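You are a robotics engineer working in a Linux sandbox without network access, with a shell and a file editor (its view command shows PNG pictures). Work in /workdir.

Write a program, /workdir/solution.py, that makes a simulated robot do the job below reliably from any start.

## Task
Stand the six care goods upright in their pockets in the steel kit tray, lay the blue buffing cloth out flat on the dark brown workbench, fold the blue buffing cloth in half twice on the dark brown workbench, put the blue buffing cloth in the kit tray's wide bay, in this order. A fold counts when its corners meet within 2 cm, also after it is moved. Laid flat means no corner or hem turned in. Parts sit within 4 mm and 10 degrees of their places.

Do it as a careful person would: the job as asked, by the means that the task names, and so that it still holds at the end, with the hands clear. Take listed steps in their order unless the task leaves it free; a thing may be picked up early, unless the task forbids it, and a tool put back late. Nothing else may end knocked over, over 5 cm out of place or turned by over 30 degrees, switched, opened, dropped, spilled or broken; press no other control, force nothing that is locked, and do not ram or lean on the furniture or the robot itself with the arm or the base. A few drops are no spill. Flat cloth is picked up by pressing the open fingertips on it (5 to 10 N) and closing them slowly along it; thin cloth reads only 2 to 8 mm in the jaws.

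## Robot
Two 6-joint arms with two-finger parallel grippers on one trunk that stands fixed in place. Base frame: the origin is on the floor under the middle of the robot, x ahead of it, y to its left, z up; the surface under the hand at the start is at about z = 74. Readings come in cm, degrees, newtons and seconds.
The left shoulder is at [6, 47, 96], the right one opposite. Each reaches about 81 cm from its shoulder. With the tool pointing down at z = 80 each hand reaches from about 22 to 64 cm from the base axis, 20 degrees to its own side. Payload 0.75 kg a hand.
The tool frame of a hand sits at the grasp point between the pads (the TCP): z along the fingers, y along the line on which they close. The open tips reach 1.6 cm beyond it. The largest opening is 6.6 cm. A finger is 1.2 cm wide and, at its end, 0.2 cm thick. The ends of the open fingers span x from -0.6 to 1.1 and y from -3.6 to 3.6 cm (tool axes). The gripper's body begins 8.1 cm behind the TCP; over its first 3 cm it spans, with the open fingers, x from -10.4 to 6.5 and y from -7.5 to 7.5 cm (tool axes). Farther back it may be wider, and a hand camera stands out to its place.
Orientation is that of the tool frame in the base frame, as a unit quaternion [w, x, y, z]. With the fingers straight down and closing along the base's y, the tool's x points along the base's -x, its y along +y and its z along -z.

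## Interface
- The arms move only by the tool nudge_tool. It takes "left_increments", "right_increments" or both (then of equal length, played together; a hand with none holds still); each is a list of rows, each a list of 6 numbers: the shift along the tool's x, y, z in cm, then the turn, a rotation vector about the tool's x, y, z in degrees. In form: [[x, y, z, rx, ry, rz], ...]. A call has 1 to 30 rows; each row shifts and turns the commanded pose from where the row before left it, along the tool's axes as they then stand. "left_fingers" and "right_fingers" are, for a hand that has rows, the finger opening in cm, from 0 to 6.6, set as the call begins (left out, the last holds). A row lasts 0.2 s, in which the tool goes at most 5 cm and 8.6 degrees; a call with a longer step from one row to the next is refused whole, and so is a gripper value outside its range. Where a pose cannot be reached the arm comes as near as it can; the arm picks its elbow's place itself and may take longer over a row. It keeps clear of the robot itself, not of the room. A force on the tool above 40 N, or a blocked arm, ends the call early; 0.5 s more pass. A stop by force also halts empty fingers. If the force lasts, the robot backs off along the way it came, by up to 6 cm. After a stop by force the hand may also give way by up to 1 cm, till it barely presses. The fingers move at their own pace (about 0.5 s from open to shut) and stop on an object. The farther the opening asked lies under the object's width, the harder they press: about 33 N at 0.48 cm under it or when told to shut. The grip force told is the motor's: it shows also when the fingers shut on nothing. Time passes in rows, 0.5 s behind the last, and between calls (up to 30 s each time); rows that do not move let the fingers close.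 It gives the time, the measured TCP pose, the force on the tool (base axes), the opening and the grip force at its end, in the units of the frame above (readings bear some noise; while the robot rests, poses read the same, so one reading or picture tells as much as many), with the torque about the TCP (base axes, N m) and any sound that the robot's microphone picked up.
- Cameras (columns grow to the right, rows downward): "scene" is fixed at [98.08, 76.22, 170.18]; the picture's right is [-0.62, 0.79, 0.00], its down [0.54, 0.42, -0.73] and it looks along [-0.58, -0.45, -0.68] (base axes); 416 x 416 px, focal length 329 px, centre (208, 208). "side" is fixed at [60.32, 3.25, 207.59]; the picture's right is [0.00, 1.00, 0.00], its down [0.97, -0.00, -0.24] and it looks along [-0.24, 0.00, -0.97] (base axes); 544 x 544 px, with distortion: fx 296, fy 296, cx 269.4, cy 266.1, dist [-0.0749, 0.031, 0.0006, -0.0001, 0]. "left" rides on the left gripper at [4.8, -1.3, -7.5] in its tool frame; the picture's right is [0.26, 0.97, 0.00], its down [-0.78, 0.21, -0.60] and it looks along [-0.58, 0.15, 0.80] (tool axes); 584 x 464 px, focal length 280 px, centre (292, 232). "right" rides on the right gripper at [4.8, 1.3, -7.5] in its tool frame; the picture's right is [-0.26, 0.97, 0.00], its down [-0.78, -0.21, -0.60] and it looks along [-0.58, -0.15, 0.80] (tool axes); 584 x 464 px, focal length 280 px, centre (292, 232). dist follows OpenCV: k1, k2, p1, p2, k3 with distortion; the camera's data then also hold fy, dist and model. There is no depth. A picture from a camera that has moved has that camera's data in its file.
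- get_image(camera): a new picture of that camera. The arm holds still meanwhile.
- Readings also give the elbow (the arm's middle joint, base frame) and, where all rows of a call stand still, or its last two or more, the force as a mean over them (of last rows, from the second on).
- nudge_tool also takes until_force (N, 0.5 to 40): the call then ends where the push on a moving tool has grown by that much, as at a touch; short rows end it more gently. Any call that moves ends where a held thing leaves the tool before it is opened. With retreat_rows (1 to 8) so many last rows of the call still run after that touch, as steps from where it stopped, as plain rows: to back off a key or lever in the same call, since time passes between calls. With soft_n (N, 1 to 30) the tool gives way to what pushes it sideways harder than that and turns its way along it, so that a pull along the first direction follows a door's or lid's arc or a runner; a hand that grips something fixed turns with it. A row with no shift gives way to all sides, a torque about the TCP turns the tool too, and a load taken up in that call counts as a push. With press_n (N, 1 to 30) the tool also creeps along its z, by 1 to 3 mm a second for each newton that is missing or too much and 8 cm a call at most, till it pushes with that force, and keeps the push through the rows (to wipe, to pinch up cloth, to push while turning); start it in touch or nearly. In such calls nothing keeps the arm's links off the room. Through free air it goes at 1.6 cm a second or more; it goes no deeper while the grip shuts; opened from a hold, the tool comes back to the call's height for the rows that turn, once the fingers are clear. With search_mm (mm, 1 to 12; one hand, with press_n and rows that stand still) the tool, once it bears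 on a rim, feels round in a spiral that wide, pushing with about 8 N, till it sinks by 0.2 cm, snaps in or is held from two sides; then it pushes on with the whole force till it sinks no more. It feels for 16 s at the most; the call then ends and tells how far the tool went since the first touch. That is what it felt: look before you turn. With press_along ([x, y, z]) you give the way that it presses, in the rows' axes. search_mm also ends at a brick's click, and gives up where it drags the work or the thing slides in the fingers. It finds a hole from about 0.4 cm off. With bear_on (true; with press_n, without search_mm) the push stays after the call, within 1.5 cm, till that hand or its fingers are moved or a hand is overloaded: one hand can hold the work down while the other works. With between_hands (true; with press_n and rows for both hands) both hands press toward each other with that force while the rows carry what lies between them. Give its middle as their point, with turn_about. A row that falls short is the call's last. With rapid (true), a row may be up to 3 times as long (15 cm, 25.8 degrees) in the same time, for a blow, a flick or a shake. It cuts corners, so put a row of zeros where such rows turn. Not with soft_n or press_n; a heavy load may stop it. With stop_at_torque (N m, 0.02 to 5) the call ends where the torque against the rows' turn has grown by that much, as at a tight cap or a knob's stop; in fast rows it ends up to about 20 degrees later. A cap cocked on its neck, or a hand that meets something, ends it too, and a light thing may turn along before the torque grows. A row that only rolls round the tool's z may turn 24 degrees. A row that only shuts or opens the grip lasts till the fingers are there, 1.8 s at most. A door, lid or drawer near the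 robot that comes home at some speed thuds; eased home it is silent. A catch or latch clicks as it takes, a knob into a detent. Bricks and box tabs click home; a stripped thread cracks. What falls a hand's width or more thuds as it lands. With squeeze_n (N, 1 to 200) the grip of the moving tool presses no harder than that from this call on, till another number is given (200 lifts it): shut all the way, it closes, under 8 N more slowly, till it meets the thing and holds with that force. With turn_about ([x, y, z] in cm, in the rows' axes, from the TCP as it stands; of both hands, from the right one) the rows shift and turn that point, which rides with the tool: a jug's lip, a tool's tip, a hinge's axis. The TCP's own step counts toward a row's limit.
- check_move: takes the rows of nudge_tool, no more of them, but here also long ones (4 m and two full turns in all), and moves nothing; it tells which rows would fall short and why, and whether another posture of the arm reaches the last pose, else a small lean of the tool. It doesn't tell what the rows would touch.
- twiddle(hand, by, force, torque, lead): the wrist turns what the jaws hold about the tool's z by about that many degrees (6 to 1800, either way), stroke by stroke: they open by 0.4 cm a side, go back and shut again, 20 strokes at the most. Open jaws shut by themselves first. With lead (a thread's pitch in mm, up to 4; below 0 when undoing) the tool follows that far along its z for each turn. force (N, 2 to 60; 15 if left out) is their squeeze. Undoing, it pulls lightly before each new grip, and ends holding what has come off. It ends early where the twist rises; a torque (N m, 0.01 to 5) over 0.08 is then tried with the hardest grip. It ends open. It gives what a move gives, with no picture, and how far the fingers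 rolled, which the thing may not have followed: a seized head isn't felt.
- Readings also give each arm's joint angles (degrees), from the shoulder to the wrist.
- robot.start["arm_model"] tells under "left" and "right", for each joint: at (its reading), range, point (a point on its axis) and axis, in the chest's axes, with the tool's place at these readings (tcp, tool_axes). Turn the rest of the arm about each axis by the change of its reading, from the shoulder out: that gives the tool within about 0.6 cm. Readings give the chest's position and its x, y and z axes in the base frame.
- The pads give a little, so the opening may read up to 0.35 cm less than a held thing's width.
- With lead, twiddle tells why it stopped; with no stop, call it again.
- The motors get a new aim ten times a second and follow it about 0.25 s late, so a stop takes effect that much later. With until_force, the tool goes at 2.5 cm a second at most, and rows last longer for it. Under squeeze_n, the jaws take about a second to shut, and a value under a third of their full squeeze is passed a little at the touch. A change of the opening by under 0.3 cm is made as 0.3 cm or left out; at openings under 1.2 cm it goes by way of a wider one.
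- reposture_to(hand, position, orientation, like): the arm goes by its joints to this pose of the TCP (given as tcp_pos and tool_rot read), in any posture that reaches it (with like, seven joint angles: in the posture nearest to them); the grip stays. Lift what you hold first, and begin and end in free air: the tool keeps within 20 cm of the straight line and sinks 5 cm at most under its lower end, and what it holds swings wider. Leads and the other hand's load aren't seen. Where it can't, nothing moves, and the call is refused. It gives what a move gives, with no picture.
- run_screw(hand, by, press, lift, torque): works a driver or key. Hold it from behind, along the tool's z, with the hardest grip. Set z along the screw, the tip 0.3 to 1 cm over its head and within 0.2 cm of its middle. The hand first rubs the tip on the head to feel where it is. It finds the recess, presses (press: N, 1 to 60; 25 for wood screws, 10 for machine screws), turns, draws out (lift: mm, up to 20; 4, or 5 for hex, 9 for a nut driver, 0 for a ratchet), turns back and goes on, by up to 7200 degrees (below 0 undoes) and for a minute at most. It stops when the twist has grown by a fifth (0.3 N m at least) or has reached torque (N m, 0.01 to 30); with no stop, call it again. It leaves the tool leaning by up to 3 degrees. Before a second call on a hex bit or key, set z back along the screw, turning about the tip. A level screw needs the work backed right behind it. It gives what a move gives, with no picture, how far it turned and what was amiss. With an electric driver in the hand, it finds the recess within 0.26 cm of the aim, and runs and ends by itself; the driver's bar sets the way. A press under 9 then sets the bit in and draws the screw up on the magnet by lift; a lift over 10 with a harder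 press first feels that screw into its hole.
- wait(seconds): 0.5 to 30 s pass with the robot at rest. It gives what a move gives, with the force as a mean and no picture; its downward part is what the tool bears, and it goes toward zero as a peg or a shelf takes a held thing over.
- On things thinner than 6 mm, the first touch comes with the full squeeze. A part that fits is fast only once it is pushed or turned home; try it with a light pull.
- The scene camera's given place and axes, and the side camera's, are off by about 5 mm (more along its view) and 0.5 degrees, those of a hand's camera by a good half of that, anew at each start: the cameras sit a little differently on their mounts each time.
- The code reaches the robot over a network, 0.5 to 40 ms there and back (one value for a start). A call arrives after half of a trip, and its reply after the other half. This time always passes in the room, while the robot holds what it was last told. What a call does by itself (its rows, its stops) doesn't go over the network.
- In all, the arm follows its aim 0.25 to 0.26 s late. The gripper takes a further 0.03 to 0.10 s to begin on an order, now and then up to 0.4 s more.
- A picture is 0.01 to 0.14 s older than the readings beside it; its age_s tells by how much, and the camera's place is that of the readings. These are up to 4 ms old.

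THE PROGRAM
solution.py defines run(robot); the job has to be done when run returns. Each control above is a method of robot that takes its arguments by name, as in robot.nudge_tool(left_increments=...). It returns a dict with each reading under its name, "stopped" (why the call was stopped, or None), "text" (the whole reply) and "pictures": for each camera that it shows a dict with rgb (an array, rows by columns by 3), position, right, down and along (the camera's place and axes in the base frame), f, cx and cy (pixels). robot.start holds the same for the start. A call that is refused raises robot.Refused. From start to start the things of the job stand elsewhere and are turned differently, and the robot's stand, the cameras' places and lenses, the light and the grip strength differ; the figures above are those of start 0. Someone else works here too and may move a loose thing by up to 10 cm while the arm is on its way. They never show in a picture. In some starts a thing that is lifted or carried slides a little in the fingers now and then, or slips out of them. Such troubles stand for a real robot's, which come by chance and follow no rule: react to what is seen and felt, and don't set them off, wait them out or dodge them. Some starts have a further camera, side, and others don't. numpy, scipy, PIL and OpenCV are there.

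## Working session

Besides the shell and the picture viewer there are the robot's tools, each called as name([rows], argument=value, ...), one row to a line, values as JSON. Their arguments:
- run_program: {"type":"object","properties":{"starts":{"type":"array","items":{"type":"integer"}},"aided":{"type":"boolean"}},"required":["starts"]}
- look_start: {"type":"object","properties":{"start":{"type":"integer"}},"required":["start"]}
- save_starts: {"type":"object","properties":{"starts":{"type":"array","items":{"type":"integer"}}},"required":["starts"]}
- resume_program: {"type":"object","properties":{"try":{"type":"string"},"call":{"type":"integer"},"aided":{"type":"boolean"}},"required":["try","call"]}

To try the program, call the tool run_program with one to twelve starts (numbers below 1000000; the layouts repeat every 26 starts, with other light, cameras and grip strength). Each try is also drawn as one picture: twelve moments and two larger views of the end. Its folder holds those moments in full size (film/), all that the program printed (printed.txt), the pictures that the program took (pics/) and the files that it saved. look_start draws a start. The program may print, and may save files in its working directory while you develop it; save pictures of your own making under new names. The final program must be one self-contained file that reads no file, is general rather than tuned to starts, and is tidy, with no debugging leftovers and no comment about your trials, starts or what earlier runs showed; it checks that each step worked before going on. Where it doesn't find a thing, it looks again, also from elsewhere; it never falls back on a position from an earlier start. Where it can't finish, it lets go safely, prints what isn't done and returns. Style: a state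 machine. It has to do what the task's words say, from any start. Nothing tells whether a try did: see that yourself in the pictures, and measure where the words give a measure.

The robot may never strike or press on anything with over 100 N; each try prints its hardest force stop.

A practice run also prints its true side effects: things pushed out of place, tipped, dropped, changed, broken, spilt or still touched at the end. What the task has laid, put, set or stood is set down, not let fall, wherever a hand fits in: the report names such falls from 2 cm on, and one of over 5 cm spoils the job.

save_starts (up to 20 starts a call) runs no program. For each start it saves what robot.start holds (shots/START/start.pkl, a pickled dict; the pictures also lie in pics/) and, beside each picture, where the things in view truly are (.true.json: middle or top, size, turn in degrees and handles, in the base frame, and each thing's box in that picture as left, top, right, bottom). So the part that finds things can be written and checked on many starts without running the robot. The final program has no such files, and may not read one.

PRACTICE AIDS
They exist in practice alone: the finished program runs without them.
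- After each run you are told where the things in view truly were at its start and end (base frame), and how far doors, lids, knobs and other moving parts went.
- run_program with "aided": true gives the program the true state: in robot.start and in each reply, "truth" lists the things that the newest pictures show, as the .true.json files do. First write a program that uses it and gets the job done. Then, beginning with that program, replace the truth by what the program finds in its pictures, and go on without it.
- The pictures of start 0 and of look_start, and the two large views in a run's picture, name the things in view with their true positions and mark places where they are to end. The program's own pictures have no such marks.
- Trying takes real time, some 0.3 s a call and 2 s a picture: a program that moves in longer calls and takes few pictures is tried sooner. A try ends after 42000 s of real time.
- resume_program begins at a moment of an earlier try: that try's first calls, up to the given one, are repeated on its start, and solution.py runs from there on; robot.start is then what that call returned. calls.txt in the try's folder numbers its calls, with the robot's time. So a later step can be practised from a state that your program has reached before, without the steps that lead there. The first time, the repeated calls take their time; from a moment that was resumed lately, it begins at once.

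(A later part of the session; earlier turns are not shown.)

```bash
cd /workdir && cat src/k_cloth.py sim.py src/dev3.py
```

```text
class ClothJob(Machine):
    """Lays the cloth out flat, folds it twice and puts it in the tray's bay, looking at it after each step."""

    def __init__(self, job):
        super().__init__()
        self.job, self.body, self.world = job, job.body, job.world
        self.left, self.right = self.arms = job.body.arms
        self.hands = Hands(job.body)
        self.lookouts, self.sheet, self.done = [], None, []
        self.expected = CLOTH_POINTS[::8, ::8][self.world.to_cloth[::8, ::8] < 2]
        self.open_side = self.open_end = np.zeros(3)

    # looking

    def find_lookouts(self):
        """Joints at which either hand looks down on the bench from high above, each with the view that it would have."""
        self.body.set_fingers(self.arms, OPEN, squeeze_n=200)
        for arm in self.arms:
            blank = self.body.look(arm)
            for x, y, yaw, lean in itertools.product(range(26, 60, 8), range(-25, 66, 10), (0, -90), (0, 18)):
                q = arm.joints_for(Pose((x, y * arm.sign, 106), pointing_down(yaw * arm.sign, lean)), np.zeros(6))
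                if q is not None:
                    view = copy.copy(blank)
                    view.pose = arm.camera_at(q)[0]
                    self.lookouts.append((arm, q, view))

    def survey(self, wanted):
        """Look from above until the wanted points and the cloth's whole outline are charted. Returns the views."""
        sheet, views = Sheet(self.world), []
        for _ in range(12):
            groups = [wanted] if sheet.outline is None else [wanted, sheet.outline[::8], sheet.unseen()[::4]]
            points = np.vstack(groups)
            lacking = lambda shown: over(1, shown / 0.013)
            before = lacking(on_chart(sheet.sharpness, points))
            gains = [over(before, lacking(sharpness(view, points))).sum() * (1 - norm(arm.tool.p - view.pose.p) / 200)
                     for arm, _, view in self.lookouts]
            if max(gains) < (0.5 if len(sheet.unseen()) else 2 + 0.02 * len(wanted)):
                break
            arm, q, _ = self.lookouts[int(np.argmax(gains))]
            self.body.park(self.body.other(arm))
            self.body.rise(arm)
            self.body.travel(arm, q, fingers=OPEN)
            views.append(self.body.look(arm))
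            sheet.add(views[-1])
        self.sheet = sheet
        return views

    def chart_bench(self):
        """Find the cloth, and where the bench has room for it."""
        if not self.lookouts:
            self.find_lookouts()
        self.job.locate_tray()
        wanted = box_points(np.arange(20, 74, 2.5), np.arange(-58, max(self.world.tray.p[1], 20) + 15 * self.attempts["search"], 2.5), (BENCH,))
        views = self.survey(wanted)
        if self.sheet.outline is None:
            if not self.attempt("search", 3):
                return None
            return self.chart_bench
        self.world.chart_room(views, self.sheet.mask > 0)
        return self.decide

    def inspect(self):
        self.survey(self.expected)
        return self.chart_bench if self.sheet.outline is None else self.decide

    def lies_as(self, size, under, beyond, gap):
        """Whether the cloth fills a rectangle of about that size, with each corner there."""
        sheet = self.sheet
        seen = sheet.rectangle()[1]
        gaps = [sheet.corner(far, left)[1] for far in (-1, 1) for left in (-1, 1)]
        P('  shape', seen, 'fill %.3f' % (sheet.area / seen.prod()), np.round(gaps, 1))
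        return (seen > size - under).all() and (seen < size + beyond).all() and max(gaps) < gap and sheet.area > 0.9 * seen.prod()

    def decide(self):
        """Go on from the last step whose result the bench shows."""
        self.expected = CLOTH_POINTS[::8, ::8][self.sheet.depth[::8, ::8] > -1]
        CLOTH('decide')
        SHOW(self)
        if self.lies_as(vec(WIDTH, LENGTH), 1.2, 2.0, 0.9):
            self.done = ["flat"]
            return self.fold_once
        if self.done[-1:] == ["first fold"] and self.lies_as(vec(WIDTH / 2, LENGTH), 1.3, 2.0, 1.8):
            return self.fold_again
        if self.done[-1:] == ["second fold"] and self.lies_as(vec(WIDTH / 2, LENGTH / 2), 1.5, 2.2, 2.5):
            return self.stow
        folded_twice, self.done = len(self.done) > 2, []
        return self.pull if folded_twice else self.spread

    def expect(self, lay, depth, length):
        self.expected = lay.frame.apply(box_points(*[np.arange(-size / 2, size / 2, 2.0) for size in (depth, length)], (0,)))

    # laying it flat

    def take(self, carry, marks, radius):
        """Pinch the cloth with each hand in turn, after a close look at it round a mark. Returns the carry as it is held."""
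        pinches = {}
        order = sorted(zip(carry.pinches, marks), key=lambda pair: norm(pair[0].arm.tool.p - pair[0].point))
        self.body.park(self.body.other(order[0][0].arm))
        for pinch, mark in order:
            pinches[pinch.arm] = pinch.shifted(self.hands.sight(self.sheet, pinch, mark, radius))
            self.hands.pinch(pinches[pinch.arm])
        return Carry([pinches[arm] for arm in carry.arms])

    def spread(self):
        """Take the cloth by a long hem if one shows, else by its far ends; stretch it and lay it down trailing."""
        if not self.attempt("spread", 16):
            return None
        world, sheet, hands = self.world, self.sheet, self.hands
        hems = long_hems(sheet, self.open_side) if sheet.area > 0.36 * LENGTH * WIDTH else []
        options = [(ends, True) for doubt, *ends in hems[:3] if doubt < 6.5] + [(far_ends(sheet), False)]
        P('SPREAD area %.0f' % sheet.area, [(round(d, 1), a[:2].round(), b[:2].round()) for d, a, b in hems[:4]])
        self.open_side = np.zeros(3)
        plan = next(filter(None, (plan_spreading(world, self.arms, sheet, *option) for option in options)), None)
        if plan is None:
            return self.pull
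        P(' plan', plan.ends[0][:2], plan.ends[1][:2], [(p.point[:2], round(p.yaw), p.lean) for p in plan.carry.pinches], 'lay', plan.lay.frame.p[:2], round(heading(plan.lay.frame.R[:, 0])), plan.lay.way, 'hang', plan.lay.hang, 'cost %.1f' % plan.lay.cost)
        carry = self.take(plan.carry, plan.ends, 6.0)
        self.expect(plan.lay, plan.lay.hang + 2, plan.most + 3)
        hands.carry(carry, plan.lay.lifting(carry, plan.least))
        span = hands.stretch(carry, 1.2 if plan.most - plan.least < 10 else 2.2, plan.most)
        hands.carry(carry, [carry.station + vec(0, 0, 0, 0, span - carry.station[4])])
        self.body.wait(1.0)
        CLOTH('hang')
        hands.carry(carry, plan.lay.lowering(carry, span, 1.6), 2.0)
        hands.let_go(carry, 4.5)
        return self.inspect

    def pull(self):
        """Take the cloth at one end and draw it out long on the open bench."""
        if not self.attempt("pull", 6):
            return None
        sheet, hands = self.sheet, self.hands
        middle = sheet.outline.mean(0)
        places = sorted(far_ends(sheet) + [tip.place for tip in sheet.tips()],
                        key=lambda place: -norm(place - middle) - (place - middle) @ (self.open_side + self.open_end))
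        self.open_side = self.open_end = np.zeros(3)
        plan = plan_pulling(self.world, self.arms, sheet, places + [middle])
        if plan is None:
            raise Trouble("neither hand reaches the cloth")
        P('PULL', plan.ends, plan.carry.arms[0].side, plan.lay.frame.p[:2], plan.lay.way)
        carry = self.take(plan.carry, plan.ends, 6.0)
        self.expect(plan.lay, 40, 24)
        hands.carry(carry, high_lifting(carry, plan.lay))
        hands.carry(carry, plan.lay.lowering(carry, 0), 2.0)
        hands.let_go(carry, 4.5)
        return self.inspect

    # folding it and putting it away

    def fold_once(self):
        """Lift the cloth by the middles of its short hems, so that its halves hang together, and lay it down as a strip."""
        if not self.attempt("first fold", 8):
            return None
        plan = plan_first_fold(self.world, self.arms, self.sheet)
        if plan is None:
            return self.spread
        middles, carry, lay = plan
        P('FOLD1', [(p.point[:2], round(p.yaw), p.lean) for p in carry.pinches], 'lay', lay.frame.p[:2], round(heading(lay.frame.R[:, 0])), lay.way, 'cost %.1f' % lay.cost)
        carry = self.take(carry, middles, 17.0)
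        span = carry.station[4]
        self.expect(lay, WIDTH / 2 + 3, LENGTH + 3)
        self.hands.carry(carry, lay.lifting(carry, span))
        self.body.wait(1.0)
        CLOTH('hang')
        self.hands.carry(carry, lay.lowering(carry, span), 2.0)
        self.hands.let_go(carry, 3.0)
        self.done.append("first fold")
        self.open_side = -lay.way * lay.frame.R[:, 0]
        return self.inspect

    def grip_faces(self, grip, thickness):
        """Take a folded cloth by its faces, and check by the fingers' opening that no layer is left out."""
        self.body.park(self.body.other(grip.arm))
        grip = grip.shifted(self.hands.sight(self.sheet, grip.stroke, grip.corner, 6.0))
        self.hands.take_by_faces(grip, 1)
        if not self.hands.holding(grip.arm, thickness):
            self.body.follow({grip.arm: grip.arm.line([grip.sliding_in()[-1]], 1.0, 3)}, grip.GAPE, free=False)
            self.body.move(grip.arm, [grip.lower_tip(-2.2, 1.2), grip.lying_over()[0]], 1.0, free=False)
            raise Trouble("the fingers do not hold all the layers")
        return grip

    def fold_again(self):
        """Take the strip's right end by its faces and turn it over onto the left end."""
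        if not self.attempt("second fold", 12):
            return None
        body, sheet, arm = self.body, self.sheet, self.right
        frame = sheet.rectangle()[0]
        far = np.sign(frame.R[:, 0] @ self.open_side)
        side, corners = far * frame.R[:, 0], [sheet.corner(far, left)[0] for left in (-1, 1)]
        grip = plan_second_fold(self.world, arm, corners, side)
        if grip is None:
            self.done = []
            return self.spread
        P('FOLD2', corners[0][:2], corners[1][:2], grip.facing, grip.askew, grip.stroke.lean)
        body.park(self.left)
        for q in itertools.islice(arm.viewpoints(corners[1], (20, 24, 28), 81), 1):
            body.travel(arm, q, 86, OPEN)
            shift = sheet.offset(body.look(arm), corners[1], 6.0)
            if shift is None:
                raise Trouble("the cloth does not lie as it was seen")
            corners[1] = corners[1] + shift
        grip = self.grip_faces(grip, 0.195)
        poses = folding_over(grip, corners[1])
        body.move(arm, poses, 2.0, free=False)
        CLOTH('down', grip)
        body.follow({arm: arm.line([poses[-1].shifted(0.5 * UP)], 1.0, 2)}, 2.0, free=False)
        self.hands.taken_at.clear()
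        body.move(arm, leaving(grip, poses[-1], grip.inward), 1.5, free=False)
        CLOTH('free', grip)
        self.done.append("second fold")
        self.open_end = grip.inward
        self.expected = self.expected[(self.expected - frame.p) @ grip.inward > -2]
        return self.inspect

    def stow(self):
        """Take the folded cloth by its faces near its open corner and lay it in the bay."""
        if not self.attempt("stow", 10):
            return None
        body, sheet, world, arm = self.body, self.sheet, self.world, self.left
        self.job.locate_tray()
        frame, size = sheet.rectangle()
        far, left = np.sign(frame.R[:, 0] @ self.open_side), np.sign(frame.R[:, 1] @ self.open_end)
        plan = plan_stowing_cloth(world, arm, sheet.corner(far, left)[0], -left * frame.R[:, 1], far * frame.R[:, 0], size, 5.2)
        if plan is None:
            self.done = []
            return self.pull
        P('STOW', plan[0].corner[:2], plan[0].facing, plan[0].askew, plan[0].stroke.lean, 'way', plan[1], size)
        grip = self.grip_faces(plan[0], 0.345)
        carrying, laying, withdrawing = stowing(world, grip, size, plan[1])
        body.move(arm, carrying, 2.5, free=False)
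        body.wait(1.0)
        CLOTH('hang')
        body.move(arm, laying, 2.0, free=False)
        CLOTH('down')
        body.follow({arm: arm.line([laying[-1].shifted(0.5 * UP)], 1.0, 2)}, 2.0, free=False)
        self.hands.taken_at.clear()
        body.move(arm, withdrawing, 1.5, free=False)
        self.done.append("bay")
        return self.check_bay

    def check_bay(self):
        self.job.locate_tray()
        CLOTH('FINAL')
        return None

    def recover(self, state, trouble):
        P('TROUBLE', state.__name__, trouble)
        return self.back_off if self.attempt("trouble", 20) else None

    def back_off(self):
        self.hands.put_back()
        return self.inspect


def run(robot):
    job = Job(robot)
    job.run(job.wake)
    cloth = ClothJob(job)
    cloth.run(cloth.chart_bench)
    job.finish()
# offline run of the cloth states: exact arms, drawn pictures, scripted cloth
import sys,os,json,glob,traceback,types
args=sys.argv[1:]; os.makedirs('/tmp/sim%d'%os.getpid(),exist_ok=True); os.chdir('/tmp/sim%d'%os.getpid())
for _f in sorted(glob.glob('/workdir/src/[a-z]_*.py'))+['/workdir/src/dev3.py']: exec(compile(open(_f).read(),_f,'exec'))
class Fake: start={}; Refused=KeyError
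Spy(Fake()); KEEP.clear(); VERBOSE='-v' in args; LINES=[]
def P(*a):
    t=' '.join(map(str,a))
    if VERBOSE or t.startswith(('FOLD','STOW',' plan','PULL','TROUBLE','  why','END')): print(t[:230])
SHOW=lambda j:None
def truth(n):
    th={}
    for f in glob.glob('/workdir/shots/%d/pics/*.true.json'%n):
        for t in json.load(open(f))['things']: th[t['name']]=t
    return th
TEX=Chart((0,-120),(110,90),0.2); S=types.SimpleNamespace()
def rect(frame,a,b): return frame.apply(np.array([(-a,-b,0),(a,-b,0),(a,b,0),(-a,b,0)])/2)
def paint():
    im=np.full(TEX.shape+(3,),(150,150,135),np.uint8); T=Pose(S.table,np.eye(3))
    for poly,col in ((rect(T,72,158),(59,55,54)),(rect(T.shifted(vec(25,-9.2,0)),36,27.5),(170,100,60)),(rect(T.shifted(vec(-3,-38,0)),15,15),(150,135,50)),(rect(S.tray,26.8,24.6),(170,170,170)),(S.cloth,(55,85,130))):
        im[TEX.polygon(poly)>0]=col
    S.im=im
def picture(self,cam):
    a=self.left if cam=='left' else self.right; pose=a.camera_at(a.q)[0]; SPY[0].n+=1
    pic=dict(rgb=np.zeros((464,584,3),np.uint8),position=pose.p,right=pose.R[:,0],down=pose.R[:,1],along=pose.R[:,2],f=280,cx=292,cy=232)
    pts=vec(25,-20,BENCH+0.2)+np.array([(0,0,0),(1,0,0),(1,1,0),(0,1,0)])*5; K=np.array([[280,0,291.5],[0,280,231.5],[0,0,1]])
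    H=K@pose.R.T@np.column_stack([vec(0.2,0,0),vec(0,0.2,0),vec(*TEX.low,BENCH+0.2)-pose.p])
    pic['rgb']=cv2.warpPerspective(S.im,H,(584,464)); return View(pic)
def send(self,rows,fingers=None,**o):
    SPY[0].n+=1; SPY[0].clock+=0.5+0.2*max(map(len,rows.values()))
    for a,r in rows.items():
        assert all(norm(x[:3])<=5 and norm(x[3:])<=8.6 for x in r),('row too long',max(norm(x[:3]) for x in r),max(norm(x[3:]) for x in r))
        a.q=a.goal.copy()
        if fingers is not None: a.opening=max(fingers,0.37)
    g=arms_apart({a:a.q for a in self.arms})
    if g<1: print('ARMS MEET %.1f'%g)
Body.send=send; Body.picture=picture; Body.wait=lambda s,t:None; Arm.learn_give=lambda s,m:None; Job.locate_tray=lambda s:(s.body.park(s.right),s.body.travel(s.left,next(s.left.viewpoints(s.world.tray.apply([0,0,FOAM]),(28,33,38),87))))
_expect=ClothJob.expect
def expect(s,lay,*a): S.lay=lay; _expect(s,lay,*a)
ClothJob.expect=expect
_let=Hands.let_go
def let_go(s,carry,o):
    _let(s,carry,o); l=S.lay; w=l.way
    if l.hang==28: S.cloth=rect(l.frame,WIDTH,LENGTH)
    elif l.hang==14.5: S.cloth=rect(l.frame,WIDTH/2,LENGTH)
    elif l.hang==22: S.cloth=l.frame.apply(np.array([(11.7,24.2,0),(-11.7,6.55,0),(-6.6,0,0),(-11.7,-6.55,0),(11.7,-24.2,0)])*vec(w,1,1))
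    else: S.cloth=l.frame.apply(np.array([(18,0,0),(0,9,0),(-20,0,0),(0,-9,0)])*vec(w,1,1))
    paint()
Hands.let_go=let_go
Hands.stretch=lambda s,c,step,most:most-3
_fa=ClothJob.fold_again
def fold_again(s):
    r=_fa(s)
    if s.done[-1:]==['second fold']: S.cloth=rect(S.lay.frame@Pose((0,LENGTH/4,0),np.eye(3)),WIDTH/2,LENGTH/2); paint()
    return r
ClothJob.fold_again=fold_again
TABLES={(55,-35.5):(4,6,7,10,11,13,14,16,17,22,25),(60,-30.5):(0,1,2,20),(60,-20.5):(9,),(60,-10.5):(3,8,12,15,18,19,21,23),(65,-10.5):(5,),(50,-40.5):(24,)}
for n in [int(a) for a in args if a!='-v']:
    th=truth(n); t=th['steel kit tray']; S.tray=level_frame(*t['centre'][:2],t['yaw']); S.table=next(vec(*k,BENCH) for k,v in TABLES.items() if n in v)
    S.cloth=np.array(th['blue buffing cloth']['corners']); m=S.cloth.mean(0); S.cloth=m+(S.cloth-m)*1.1; paint()
    with open('/workdir/runs/014_start1/ck_277.pkl','rb') as fh: pickle.load(fh); job=Loader(fh).load()
    w=job.world; w.move_tray(S.tray); pts=BENCH_CHART.points(BENCH); col=sample(S.im,TEX.cells(pts))
    w.bare=col[...,0]==59; w.to_bin=distance_chart((col[...,0]==170)&(col[...,1]==100))-2.5; w.to_cloth=distance_chart(col[...,2]==130)
    print('== layout',n,'tray',S.tray.p[:2],round(t['yaw']),'table',S.table[:2]); SPY[0].n=SPY[0].clock=0; t0=time.time()
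    c=ClothJob(job)
    try: c.run(c.chart_bench); print('END',c.done,dict(c.attempts),'calls',SPY[0].n,'sim %.0f'%SPY[0].clock,'cpu %.0f'%(time.time()-t0))
    except Exception: print(traceback.format_exc()[-900:])


import pickle, time
LOG=[]; OUT=open('out.txt','w'); T0=time.time(); WHY=collections.Counter()
np.set_printoptions(linewidth=200,suppress=True,precision=2,legacy='1.25')
class Spy:
    def __init__(s,r): s.r=r; s.start=r.start; s.Refused=r.Refused; s.clock=r.start.get('clock',0); s.truth=r.start.get('truth'); s.n=0; s.last=r.start; s.aided='truth' in r.start; SPY.append(s)
    def __getattr__(s,name):
        def call(**k):
            try: r=getattr(s.r,name)(**k)
            except s.Refused as e: P('REFUSED',name,str(e)[:200]); s.n+=1; raise
            s.n+=1; s.clock=r.get('clock',s.clock); s.truth=r.get('truth',s.truth); s.aided|='truth' in r
            if 'clock' in r: s.last=r
            extra={k:v for k,v in r.items() if k not in ('text','pictures','truth','stopped','clock','chest position','chest axes') and not k.startswith(('left_','right_')) and 'joints allow' not in k}
            if extra and name!='get_image': P('EXTRA',name,str(extra)[:400])
            if r.get('stopped'): P('STOPPED',name,r['stopped'])
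            return r
        return call
SPY=[]; JOBS=[]; GAUGE=[np.zeros(3)]
def P(*a): print('[%d %.0fs]'%(SPY[0].n,SPY[0].clock),*a,file=OUT,flush=True)
def true(name): return [t for t in (SPY[0].truth or []) if name in t['name']]
def CLOTH(tag,grip=None):
    if not SPY[0].aided: return
    cams=JOBS[0].body.fixed_cameras
    for cam in cams:
        SPY[0].get_image(camera=cam)
        if true('blue'): break
    else: return P('TRUE',tag,'not seen')
    t=true('blue')[0]; tr=true('steel kit tray')
    if tr: GAUGE[0]=flat(JOBS[0].world.tray.p-tr[0]['centre'])
    c=np.array(t['own_corners'])+GAUGE[0]; d=np.sort(spatial.distance.pdist(c)); h=np.sort(spatial.distance.pdist(c[:,:2]))
    if grip is None: P('TRUE',tag,'open',t['lies_open'],'top',t['top_z'],(c-BENCH*UP).round(1).tolist(),'gaps',d.round(1),'level %.1f'%h[-1])
    else: P('TRUE',tag,'in',((c-grip.hem)@grip.inward).round(1),'side',((c-grip.hem)@grip.side).round(1),'z',(c[:,2]-BENCH).round(1),'top',t['top_z'],'max %.1f'%d[-1])
VIEWS=[]
_add=Sheet.add
def add(s,v):
    if not s.sharpness.any(): VIEWS.clear()
    VIEWS.append(v); _add(s,v)
Sheet.add=add
def SHOW(job):
    sheet=job.sheet; im=np.zeros(BENCH_CHART.shape+(3,),np.uint8); best=np.zeros(BENCH_CHART.shape)
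    for v in VIEWS:
        s=sharpness(v,CLOTH_POINTS); b=s>best; im[b]=sample(v.rgb,v.project(CLOTH_POINTS))[b]; best[b]=s[b]
    im=(255*(im/255.)**0.7).astype(np.uint8)
    for t in sheet.tips(): cv2.circle(im,tuple(np.round(BENCH_CHART.cells(t.place)).astype(int).tolist()),4,(255,0,0),1)
    im=cv2.getRectSubPix(im,(260,300),tuple(map(float,BENCH_CHART.cells(sheet.outline.mean(0))))).transpose(1,0,2)[::-1,::-1]
    cv2.imwrite('sheet_%04d.jpg'%SPY[0].n,np.ascontiguousarray(im[:,:,::-1])); P('  views',len(VIEWS))
_look=Body.look
def look(self,arm):
    v=_look(self,arm); v.n=SPY[0].n
    LOG.append(dict(n=SPY[0].n,side=arm.side,q=arm.q.copy(),pose=(v.pose.p,v.pose.R),mount=(arm.mount.p,arm.mount.R),opening=arm.opening,truth=SPY[0].truth,errors=arm.errors.copy(),tint=v.bench_tint))
    return v
Body.look=look
def dump(**k): pickle.dump(dict(log=LOG,start={a:b for a,b in SPY[0].start.items() if a!='pictures'},**k),open('log.pkl','wb'))
def bare_view(v):
    for k in ('smooth','shade','tint','tint_bounds','rgb'): v.__dict__.pop(k,None)
    v.likenesses={}; return v
class Saver(pickle.Pickler):
    def persistent_id(s,o):
        if isinstance(o,type) and globals().get(o.__name__) is o and o.__module__==Pose.__module__: return ('cls',o.__name__)
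        if isinstance(o,Spy): return ('robot',)
        if isinstance(o,Kind): return ('kind',o.name)
        if isinstance(o,np.ndarray) and o.shape[:2]==(464,584) and o.dtype==np.float32: return ('none',)
class Loader(pickle.Unpickler):
    def persistent_load(s,p): return None if p[0]=='none' else globals()[p[1]] if p[0]=='cls' else SPY[0] if p[0]=='robot' else KINDS[p[1]]
def mark(r): return [r['clock']]+list(r['left_tcp_pos'])+list(r['right_tcp_pos'])
def keep(job,state):
    import gzip
    with gzip.open('ck_%d.pkz'%SPY[0].n,'wb',1) as f:
        pickle.dump(dict(n=SPY[0].n,mark=mark(SPY[0].last),state=state),f); Saver(f).dump(job)
    P('KEPT',state)
def opener(f):
    import gzip
    return gzip.open(f,'rb') if f.endswith('z') else open(f,'rb')
def revive():
    import glob
    m=np.array(mark(SPY[0].start)); best=[]
    for f in glob.glob('/workdir/runs/*/ck_*.pk?'):
        h=pickle.load(opener(f)); d=np.abs(np.array(h['mark'])-m); best.append((d[0]*0.05+d[1:].sum(),f))
    d,f=min(best,key=lambda b:(round(b[0],2),[-ord(c) for c in b[1]]))
    with opener(f) as fh: h=pickle.load(fh); job=Loader(fh).load()
    SPY[0].n=h['n']; P('REVIVED',f,'%.2f'%d,h['state']); job.body.note(SPY[0].start)
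    if d>1.0:
        for arm in job.body.arms: job.body.synchronise(arm)
    return job,h['state']
KEEP={'chart_bench','fold_once','fold_again','stow','spread'}
def drive(job,state):
    while state:
        if state.__name__ in KEEP: keep(job,state.__name__)
        WHY.clear(); t=time.time()
        try: state=state()
        except Trouble as trouble: state=job.recover(state,trouble)
        if WHY: P('  why',dict(WHY))
Machine.run=drive
def variant():
    L=open('/workdir/variants.txt').read().strip().split('\n'); open('/workdir/variants.txt','w').write('\n'.join(L[1:]+L[:1])); P('VARIANT',L[0]); return eval('dict(%s)'%L[0])
def main(robot):
    if 'arm_model' in robot.start:
        job=Job(robot); JOBS.append(job); job.run(job.wake); state='finish'
    else:
        job,state=revive(); JOBS.append(job)
    if isinstance(job,Job):
        job=ClothJob(job); state='chart_bench'
    job.run(getattr(job,state)); job.job.finish(); P('END',job.done,dict(job.attempts))
def run(robot):
    robot=Spy(robot)
    try: main(robot)
    except Exception:
        import traceback; P(traceback.format_exc()); print('EXC')
    P('real',time.time()-T0)
    dump()
```

```bash
cd /workdir && cat src/f_plan.py
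```

```text
# ---------------------------------------------------------------- what stands where, and how to move it

BIN_TOP, HEAP_TOP = 86.0, 80.0
PLATE_FRONT, PLATE_TOP = 18.3, 84.0


@functools.lru_cache(maxsize=None)
def gripper_cloud(opening):
    """Points all over the gripper and the wrist, in the tool frame."""
    parts = [box_points(np.linspace(-10.4, 6.5, 12), np.linspace(-7.5, 7.5, 11), (-8.1,)),
             box_points((-10.4, 6.5), np.linspace(-7.5, 7.5, 11), (-9.6, -11.1)),
             round_points(*[(4.5, z) for z in (-14, -17, -20, -23)])[::3]]
    for side in (-1, 1):
        sections = finger_points(side, opening).reshape(3, 4, 3)
        for a, b in zip(sections, sections[1:]):
            corners = np.linspace(a, b, 8)
            parts += [corners.reshape(-1, 3), ((corners[:, :2] + corners[:, 2:]) / 2).reshape(-1, 3)]
    return np.vstack(parts)


def distance_chart(mask):
    """For each cell of the bench's chart, the distance in cm to the nearest cell of the mask."""
    return np.minimum(cv2.distanceTransform((~mask).astype(np.uint8), cv2.DIST_L2, 3) * BENCH_CHART.cell, 99)


def on_chart(chart, points):
    """Values of a chart of the bench under the points."""
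    index = np.clip(np.round(BENCH_CHART.cells(points)), 0, np.array(BENCH_CHART.shape[::-1]) - 1).astype(int)
    return chart[index[..., 1], index[..., 0]]


class World:
    """What is known to stand on the bench."""

    def __init__(self, tray):
        self.tray, self.tray_doubt = tray, np.zeros((3, 3))
        self.things = []
        self.bare = np.zeros(BENCH_CHART.shape, bool)
        self.to_bin = self.to_cloth = self.to_any = self.room = distance_chart(self.bare)

    def chart(self, views):
        """Note where the bench is bare, and where the bin and the cloth are."""
        self.bare = np.any([bench_grain(view)[1] > 0 for view in views], axis=0)
        points = BENCH_CHART.points(BENCH)

        def covered_by(colour):
            seen = np.any([(sample(view.likeness(colour), view.project(points)) > 0.5) & view.shows(view.project(points))
                           for view in views], axis=0)
            return cv2.morphologyEx((seen & ~self.bare).astype(np.uint8), cv2.MORPH_OPEN, np.ones((7, 7), np.uint8)) > 0

        self.to_bin = distance_chart(covered_by("orange")) - 2.5
        self.to_cloth = distance_chart(covered_by("blue") & (ndimage.binary_fill_holes(
            cv2.morphologyEx(self.bare.astype(np.uint8), cv2.MORPH_CLOSE, np.ones((25, 25), np.uint8)))))

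    def chart_room(self, views, cloth):
        """Note the open bench on which the cloth may be laid, and how far each place is from what stands there."""
        bare = np.any([bench_grain(view)[1] > 0 for view in views], axis=0)
        self.bare = self.bare | bare
        points = BENCH_CHART.points(BENCH)
        tray = (np.abs(self.tray.local(points)[..., :2]) < TRAY_HALF).all(2)
        free = ndimage.binary_fill_holes(cv2.morphologyEx((bare | cloth).astype(np.uint8), cv2.MORPH_CLOSE, np.ones((15, 15)))) & ~tray
        rags = np.any([(sample(view.likeness("yellow"), view.project(points)) > 0.5) & view.shows(view.project(points)) for view in views], 0)
        rags = ndimage.binary_opening(rags & ~bare & ~ndimage.binary_dilation(tray, iterations=40), iterations=3)
        self.to_cloth = distance_chart(rags)
        standing = [np.linalg.norm(points - thing.middle, axis=2) < 5 for thing in self.things if thing.pocket is None]
        standing = np.any([tray, rags, self.to_bin < 0, points[..., 0] < PLATE_FRONT, *standing], 0)
        self.to_any, self.room = distance_chart(standing), distance_chart(standing | ~free)

    def surface(self):
        """Where the bench is, going by its bare parts."""
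        seen = cv2.morphologyEx(self.bare.astype(np.uint8), cv2.MORPH_OPEN, np.ones((15, 15), np.uint8))
        return cv2.fillConvexPoly(np.zeros_like(seen), cv2.convexHull(cv2.findNonZero(seen)), 1) > 0

    def tray_touched(self, by=1.0):
        self.tray_doubt = self.tray_doubt + np.diag((by * vec(0.3, 0.3, 1.0)) ** 2)

    def move_tray(self, tray):
        for thing in self.things:
            if thing.pocket is not None:
                thing.pose = tray @ self.tray.inverse() @ thing.pose
        self.tray = tray

    def track_tray(self, view):
        """Fit a hand's view to the tray, and move the tray by its likely share of the misfit.

        Returns the tray as it stands relative to that camera and how unsure its pockets' place is, or None."""
        view, read = copy.copy(view), view.pose
        for thing in self.things:
            if thing.pocket is not None:
                view.hide(thing.points, 4)
        goods = np.max([view.likeness(colour) for colour in ("red", "yellow", "green", "pink", "blue")], axis=0) > 0.7
        view.hidden = view.hidden | cv2.dilate(cv2.erode(goods.astype(np.uint8), np.ones((5, 5))), np.ones((15, 15)))
        lever = -np.column_stack([np.eye(6)[:, :2], np.append(np.radians(np.cross(UP, read.p - self.tray.p)), UP)])
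        scatter = np.linalg.inv(spread(0.2, 0.2, 0.15, 0.4, 0.4, 0.4)) + lever @ self.tray_doubt @ lever.T
        fits = []
        for shift in [np.zeros(3)] + [0.6 * direction(angle) for angle in range(0, 360, 60)]:
            view.pose = read
            share, information = fit_view(view, self.tray.shifted(shift), np.linalg.inv(scatter), (12, 8, 5, 3, 3))
            fits.append((share - 0.05 * norm(shift), shift, view.pose, information))
            if share > 0.85:
                break
        share, shift, pose, information = max(fits, key=lambda fit: fit[0])
        P('  tray share %.2f' % share, len(fits), len(visible_edges(view, self.tray)[0]), shift, read.twist_to(pose))
        if share < 0.68:
            return None
        seen = read @ pose.inverse() @ self.tray.shifted(shift)
        x, y, yaw = self.tray_doubt @ lever.T @ np.linalg.solve(scatter, read.twist_to(pose))
        noise = np.linalg.inv(information + 1e-3 * np.eye(6))
        self.tray_doubt = self.tray_doubt - self.tray_doubt @ lever.T @ np.linalg.solve(scatter + noise, lever @ self.tray_doubt)
        self.move_tray(self.tray.moved(vec(x + shift[0], y + shift[1], 0, 0, 0, yaw)))
        swing = np.hstack([np.eye(3), np.radians(np.cross(np.eye(3), seen.apply((STRIP, 0, FOAM)) - read.p)).T])[:2]
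        return seen, np.sqrt(np.trace(swing @ np.linalg.inv(np.linalg.inv(scatter) + information) @ swing.T))

    @staticmethod
    def on_bench(point):
        return 14 < point[0] < 88 and -60 < point[1] < 84

    def level_at(self, point):
        """The height of the surface under a point."""
        x, y, _ = self.tray.local(point)
        return BENCH if abs(x) > TRAY_HALF[0] or abs(y) > TRAY_HALF[1] else FOAM if x < STRIP_EDGE else FLOOR

    def pocket_pose(self, number, yaw=0.0):
        return Pose(np.append(POCKETS[number][1], FLOOR), about_z(yaw))

    def in_pocket(self, number, checked=False):
        return Thing(KINDS[POCKETS[number][0]], self.tray @ self.pocket_pose(number), number, checked)

    def gaps(self, points, without=None):
        """The least distance of the points from each thing that is in the way."""
        local = self.tray.local(points)
        walls = np.maximum(np.abs((np.abs(local[:, :2]) - TRAY_HALF + 0.2).max(1)) - 0.2, local[:, 2] - RIM)
        foam = solid_distances(local - vec(STRIP, 0, BENCH), vec(3.55, 12, FOAM - BENCH))
        gaps = [points[:, 2] - BENCH, walls, foam, np.maximum(points[:, 0] - PLATE_FRONT, points[:, 2] - PLATE_TOP),
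                np.maximum(on_chart(self.to_bin, points), points[:, 2] - BIN_TOP),
                np.maximum(on_chart(self.to_cloth, points), points[:, 2] - HEAP_TOP) + 0.3]
        return np.array([gap.min() for gap in gaps + [t.distances(points) for t in self.things if t is not without]])

    def carrying_path(self, start, end, cloud, without):
        """Poses from start to end, each as low as lets the cloud pass over everything."""
        twist = start.twist_to(end)
        shares = np.linspace(0, 1, int(max(norm(twist[:3]) / 1.5, norm(twist[3:]) / 8)) + 3)
        poses, rises = [start.toward(end, share) for share in shares], []
        for pose in poses:
            points = pose.apply(cloud)
            rises.append(next((rise for rise in range(14) if self.gaps(points + rise * UP, without).min() > 1.0), 14))
        rises = ndimage.maximum_filter1d(rises, 3)
        steps = np.abs(np.subtract.outer(range(len(poses)), range(len(poses))))
        return [pose.shifted(rise * UP) for pose, rise in zip(poses, (rises - 1.2 * steps).max(1))]


def entry_poses(kind, way, steepness):
    """Poses that take a thing into its pocket, relative to its seat: tilted, it dips the corner that lies
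    toward heading `way` in, leans it against the walls there, and rights itself along them."""
    toward = np.sign(direction(way).round(3)) if kind.symmetry else direction(way)
    corner = toward * kind.size / 2
    slope = steepness * toward * np.minimum((0.6 if kind.symmetry else 0.8) / kind.size, 0.27)
    dip = 0.6 * steepness
    poses = []
    for tilt, inward, depth in ((1, -0.25, -0.7), (1, -0.25, dip), (1, 0.22, dip), (0, 0.18, 1.0)):
        R = turn(tilt * np.degrees(np.arctan(norm(slope))) * np.cross(UP, unit(slope)))
        poses.append(Pose(corner - R @ corner + inward * toward + (FOAM - FLOOR - depth) * UP, R))
    return poses


class Transfer:
    """One way to move a thing: with which arm and grasp (the tool in the thing's frame), and where to.

    Fingers that close `askew` to the thing's faces turn it by that much."""

    def __init__(self, arm, thing, tool, width, askew):
        self.arm, self.thing, self.width, self.askew = arm, thing, width, askew
        self.approach = thing.pose.inverse() @ tool
        self.grasp = Pose(thing.pose.p, about_z(askew) @ thing.pose.R).inverse() @ tool
        self.wide, self.loose = min(OPEN, width + 2.6 + abs(askew) / 15), min(OPEN, width + 0.8)
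        self.target = self.pocket = self.joints = None
        self.cost = 0.0

    def standoff(self, tool):
        """The tool lifted until its fingertips are above the thing."""
        points = (tool @ self.grasp.inverse()).apply(self.thing.kind.points)
        return tool.shifted((points[:, 2].max() + 1.5 - tool.apply(finger_points(1, 0))[:, 2].min()) * UP)

    def way_in(self):
        """The tool high above the thing, just above it, and at the grasp."""
        tool = self.thing.pose @ self.approach
        standoff = self.standoff(tool)
        return standoff.shifted(max(85 - standoff.apply(GRIPPER)[:, 2].min(), 0) * UP), standoff, tool

    def viewpoint(self, blank):
        """Joints near the way in from which the hand's camera sees the whole thing."""
        arm, view = self.arm, copy.copy(blank)
        for q in itertools.chain([arm.joints_for(self.way_in()[0], self.joints)], arm.viewpoints(self.thing.middle, (23, 27, 32, 38))):
            if q is not None:
                view.pose = arm.camera_at(q)[0]
                if view.frames(view.project(self.thing.points), 25).all():
                    return q
        raise Trouble("the %s cannot be seen from nearby" % self.thing.kind.name)

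    def station(self, world, tool, opening, headroom=8):
        """Joints and cost of having the hand at a pose, or None where it cannot come or does not fit."""
        q = self.arm.joints_for(tool, np.zeros(6))
        if q is None or abs(q[5]) > 160 or self.arm.joints_for(tool.shifted(headroom * UP), q) is None:
            return None
        gaps = world.gaps(tool.apply(gripper_cloud(opening)), self.thing)
        if gaps.min() < 0.12:
            return None
        strain = 0.1 * max(30 - q[2], 0) + 0.1 * max(22 - q[4], 0) + 0.5 * max(q[1] - 65, 0)
        return q, 3 * (np.maximum(1.3 - gaps, 0) ** 2).sum() + strain

    def path(self, world, start, end, held):
        cloud = np.vstack([gripper_cloud(self.width), held.apply(self.thing.kind.points[::2])])
        return world.carrying_path(start, end, cloud, self.thing)

    def to(self, world, target, pocket=None):
        """This transfer ending at a target pose, or None."""
        station = self.station(world, target @ self.grasp, self.loose if pocket is not None else self.wide)
        if station is None:
            return None
        transfer = copy.copy(self)
        transfer.target, transfer.pocket = target, pocket
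        transfer.cost += station[1] + norm(turn_of(target.R @ self.thing.pose.R.T)) / 150
        return transfer

    def entries(self, world, held):
        """The ways into the pocket that the hand has room for, the best first."""
        kind, found = self.thing.kind, []
        for way, steepness in itertools.product(range(45, 405, 90 if kind.symmetry else 45), (1.0, 0.7, 0.4)):
            poses = entry_poses(kind, way, steepness)
            stations = [self.station(world, self.target @ pose @ held.inverse(), self.width, 0) for pose in poses]
            if all(stations):
                found.append((max(cost for _, cost in stations) + 12 * (1 - steepness), poses))
        return [poses for _, poses in sorted(found, key=lambda entry: entry[0])]

    def passable(self, world):
        start, end = (tool.shifted(3.2 * UP) for tool in (self.thing.pose @ self.approach, self.target @ self.grasp))
        joints = self.arm.line(self.path(world, start, end, self.grasp.inverse()), 3.0, seed=self.joints)
        return joints is not None and all(q[4] > 11 and abs(q[3]) < 100 for q in joints)


def grasps(world, arm, thing, leans, askews=(0,), stretch=0.0):
    """The transfers that can take a thing up as it stands or lies, the easiest first.

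    At a `stretch` of 1 the fingertips take it high up and at its near end."""
    kind, axes = thing.kind, thing.pose.R
    if not kind.symmetry and abs(axes[2, 2]) > 0.7:
        outward = heading(thing.middle - arm.shoulder)
        closings, askews = [(outward + yaw, kind.size[0]) for yaw in range(0, 360, 15)], (0,)
    else:
        level = [(np.cross(axes[:, 2], UP), kind.size[0])] if not kind.symmetry else \
            [(axes[:, i], kind.size[i]) for i in (0, 1) if abs(axes[2, i]) < 0.4]
        closings = [(heading(axis) + side, width) for axis, width in level for side in (-90, 90)]
    found = []
    for (yaw, width), lean, askew in itertools.product(closings, leans, askews):
        if askew and width > 3:
            continue
        pad = thing.pose.apply(kind.grip * UP) if thing.upright else thing.middle
        pad[2] = max(pad[2], thing.points[:, 2].min() + 1.6)
        R = pointing_down(yaw + askew, lean)
        length = np.abs(direction(yaw) @ axes) @ kind.size if kind.symmetry else 0.0
        nearer = max(length / 2 - 1.0 - 0.3 * width * abs(np.tan(np.radians(askew))), 0)
        pad += stretch * ((kind.high_grip - kind.grip) * UP * thing.upright - nearer * direction(yaw) - 0.35 * R[:, 2])
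        tool = Pose(pad - R @ PAD, R)
        transfer = Transfer(arm, thing, tool, width, askew)
        station = transfer.station(world, tool, transfer.wide)
        if station is not None:
            transfer.joints, transfer.lean = station[0], lean
            transfer.cost = station[1] + abs(lean) / 12 + abs(askew) / 5 + 3.0 * (width > 5.2) + abs(station[0][5]) / 200
            found.append(transfer)
    return sorted(found, key=lambda transfer: transfer.cost)


def cheapest(world, transfers):
    ranked = sorted((transfer for transfer in transfers if transfer), key=lambda transfer: transfer.cost)
    return next((transfer for transfer in ranked[:12] if transfer.passable(world)), None)


def plan_stowing(world, arm, thing):
    """A transfer that takes a standing thing straight to a free pocket of its kind, or None."""
    taken = [other.pocket for other in world.things if other is not thing]
    pockets = [n for n, pocket in enumerate(POCKETS) if pocket[0] == thing.kind.name and n not in taken]
    if not thing.upright:
        return None
    return cheapest(world, [grasp.to(world, world.tray @ world.pocket_pose(n, yaw), n)
                            for grasp in grasps(world, arm, thing, (0, 10, 20))[:8] for n in pockets
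                            for yaw in range(0, 360, thing.kind.symmetry or 45)])


def free_spots(world, thing, home, limit):
    """Places on the bench with room for a thing and within `limit` of `home`, the handiest first."""
    roomy = distance_chart(~ndimage.binary_closing(world.bare, iterations=4))
    spots = []
    for xy in box_points(np.arange(28, 78, 2.0), np.arange(-25, 72, 2.0), (0,))[:, :2]:
        reach, way = norm(xy - home), norm(xy - thing.middle[:2])
        if reach < limit:
            gap = world.gaps(np.append(xy, BENCH + 2)[None], thing)[1:].min()
            room = min(gap, on_chart(roomy, xy) + 2)
            if room > 6 or (way < 7 and gap > 4.5):
                spots.append((max(reach - 53, 0) + max(28 - reach, 0) + 0.5 * max(10 - room, 0) + way / 15, xy))
    return [xy for _, xy in sorted(spots, key=lambda spot: spot[0])]


def plan_standing(world, options, home, limit=np.inf):
    """A transfer with one of these grasps that stands their thing on the bench near `home`, or None."""
    thing = options[0].thing
    upended = np.eye(3) if thing.pose.R[2, 2] > -0.5 else turn((0, 90, 0))
    for xy in free_spots(world, thing, home, limit)[:120]:
        transfer = cheapest(world, [
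            grasp.to(world, resting(thing.kind, about_z(yaw + heading(thing.pose.R[:, 0])) @ upended, xy).pose)
            for grasp in options if norm(xy - grasp.arm.shoulder[:2]) < 76 for yaw in range(0, 360, 15)])
        if transfer:
            return transfer
    return None


def plan_staging(world, arms, thing, stretch):
    """A transfer that stands a thing where the left hand takes it more easily, or None."""
    home = arms[0].shoulder[:2]
    options = [grasp for arm in arms
               for grasp in grasps(world, arm, thing, (-45, -30, 0, 15, 25, 30, 35, 40, 44, 48, 51, 54, 57, 60),
                                   (0, -15, 15, -28, 28, -38, 38) if thing.upright else (0,), stretch)[:6 if thing.upright else 16]]
    limit = max(norm(thing.middle[:2] - home) - 1.5, 56) if thing.upright else np.inf
    return plan_standing(world, options, home, limit) if options else None


def plan_next(world, arms, things):
    """The next transfer: straight into a pocket if that can be done, else to a better place on the bench."""
    nearest = sorted(things, key=lambda thing: norm(thing.middle - arms[0].shoulder))
    lowest = sorted(nearest, key=lambda thing: thing.kind.size[2])
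    plans = itertools.chain((plan_stowing(world, arms[0], thing) for thing in lowest),
                            (plan_staging(world, arms, thing, stretch) for stretch in (0, 0.5, 1) for thing in nearest))
    return next((plan for plan in plans if plan), None)
```

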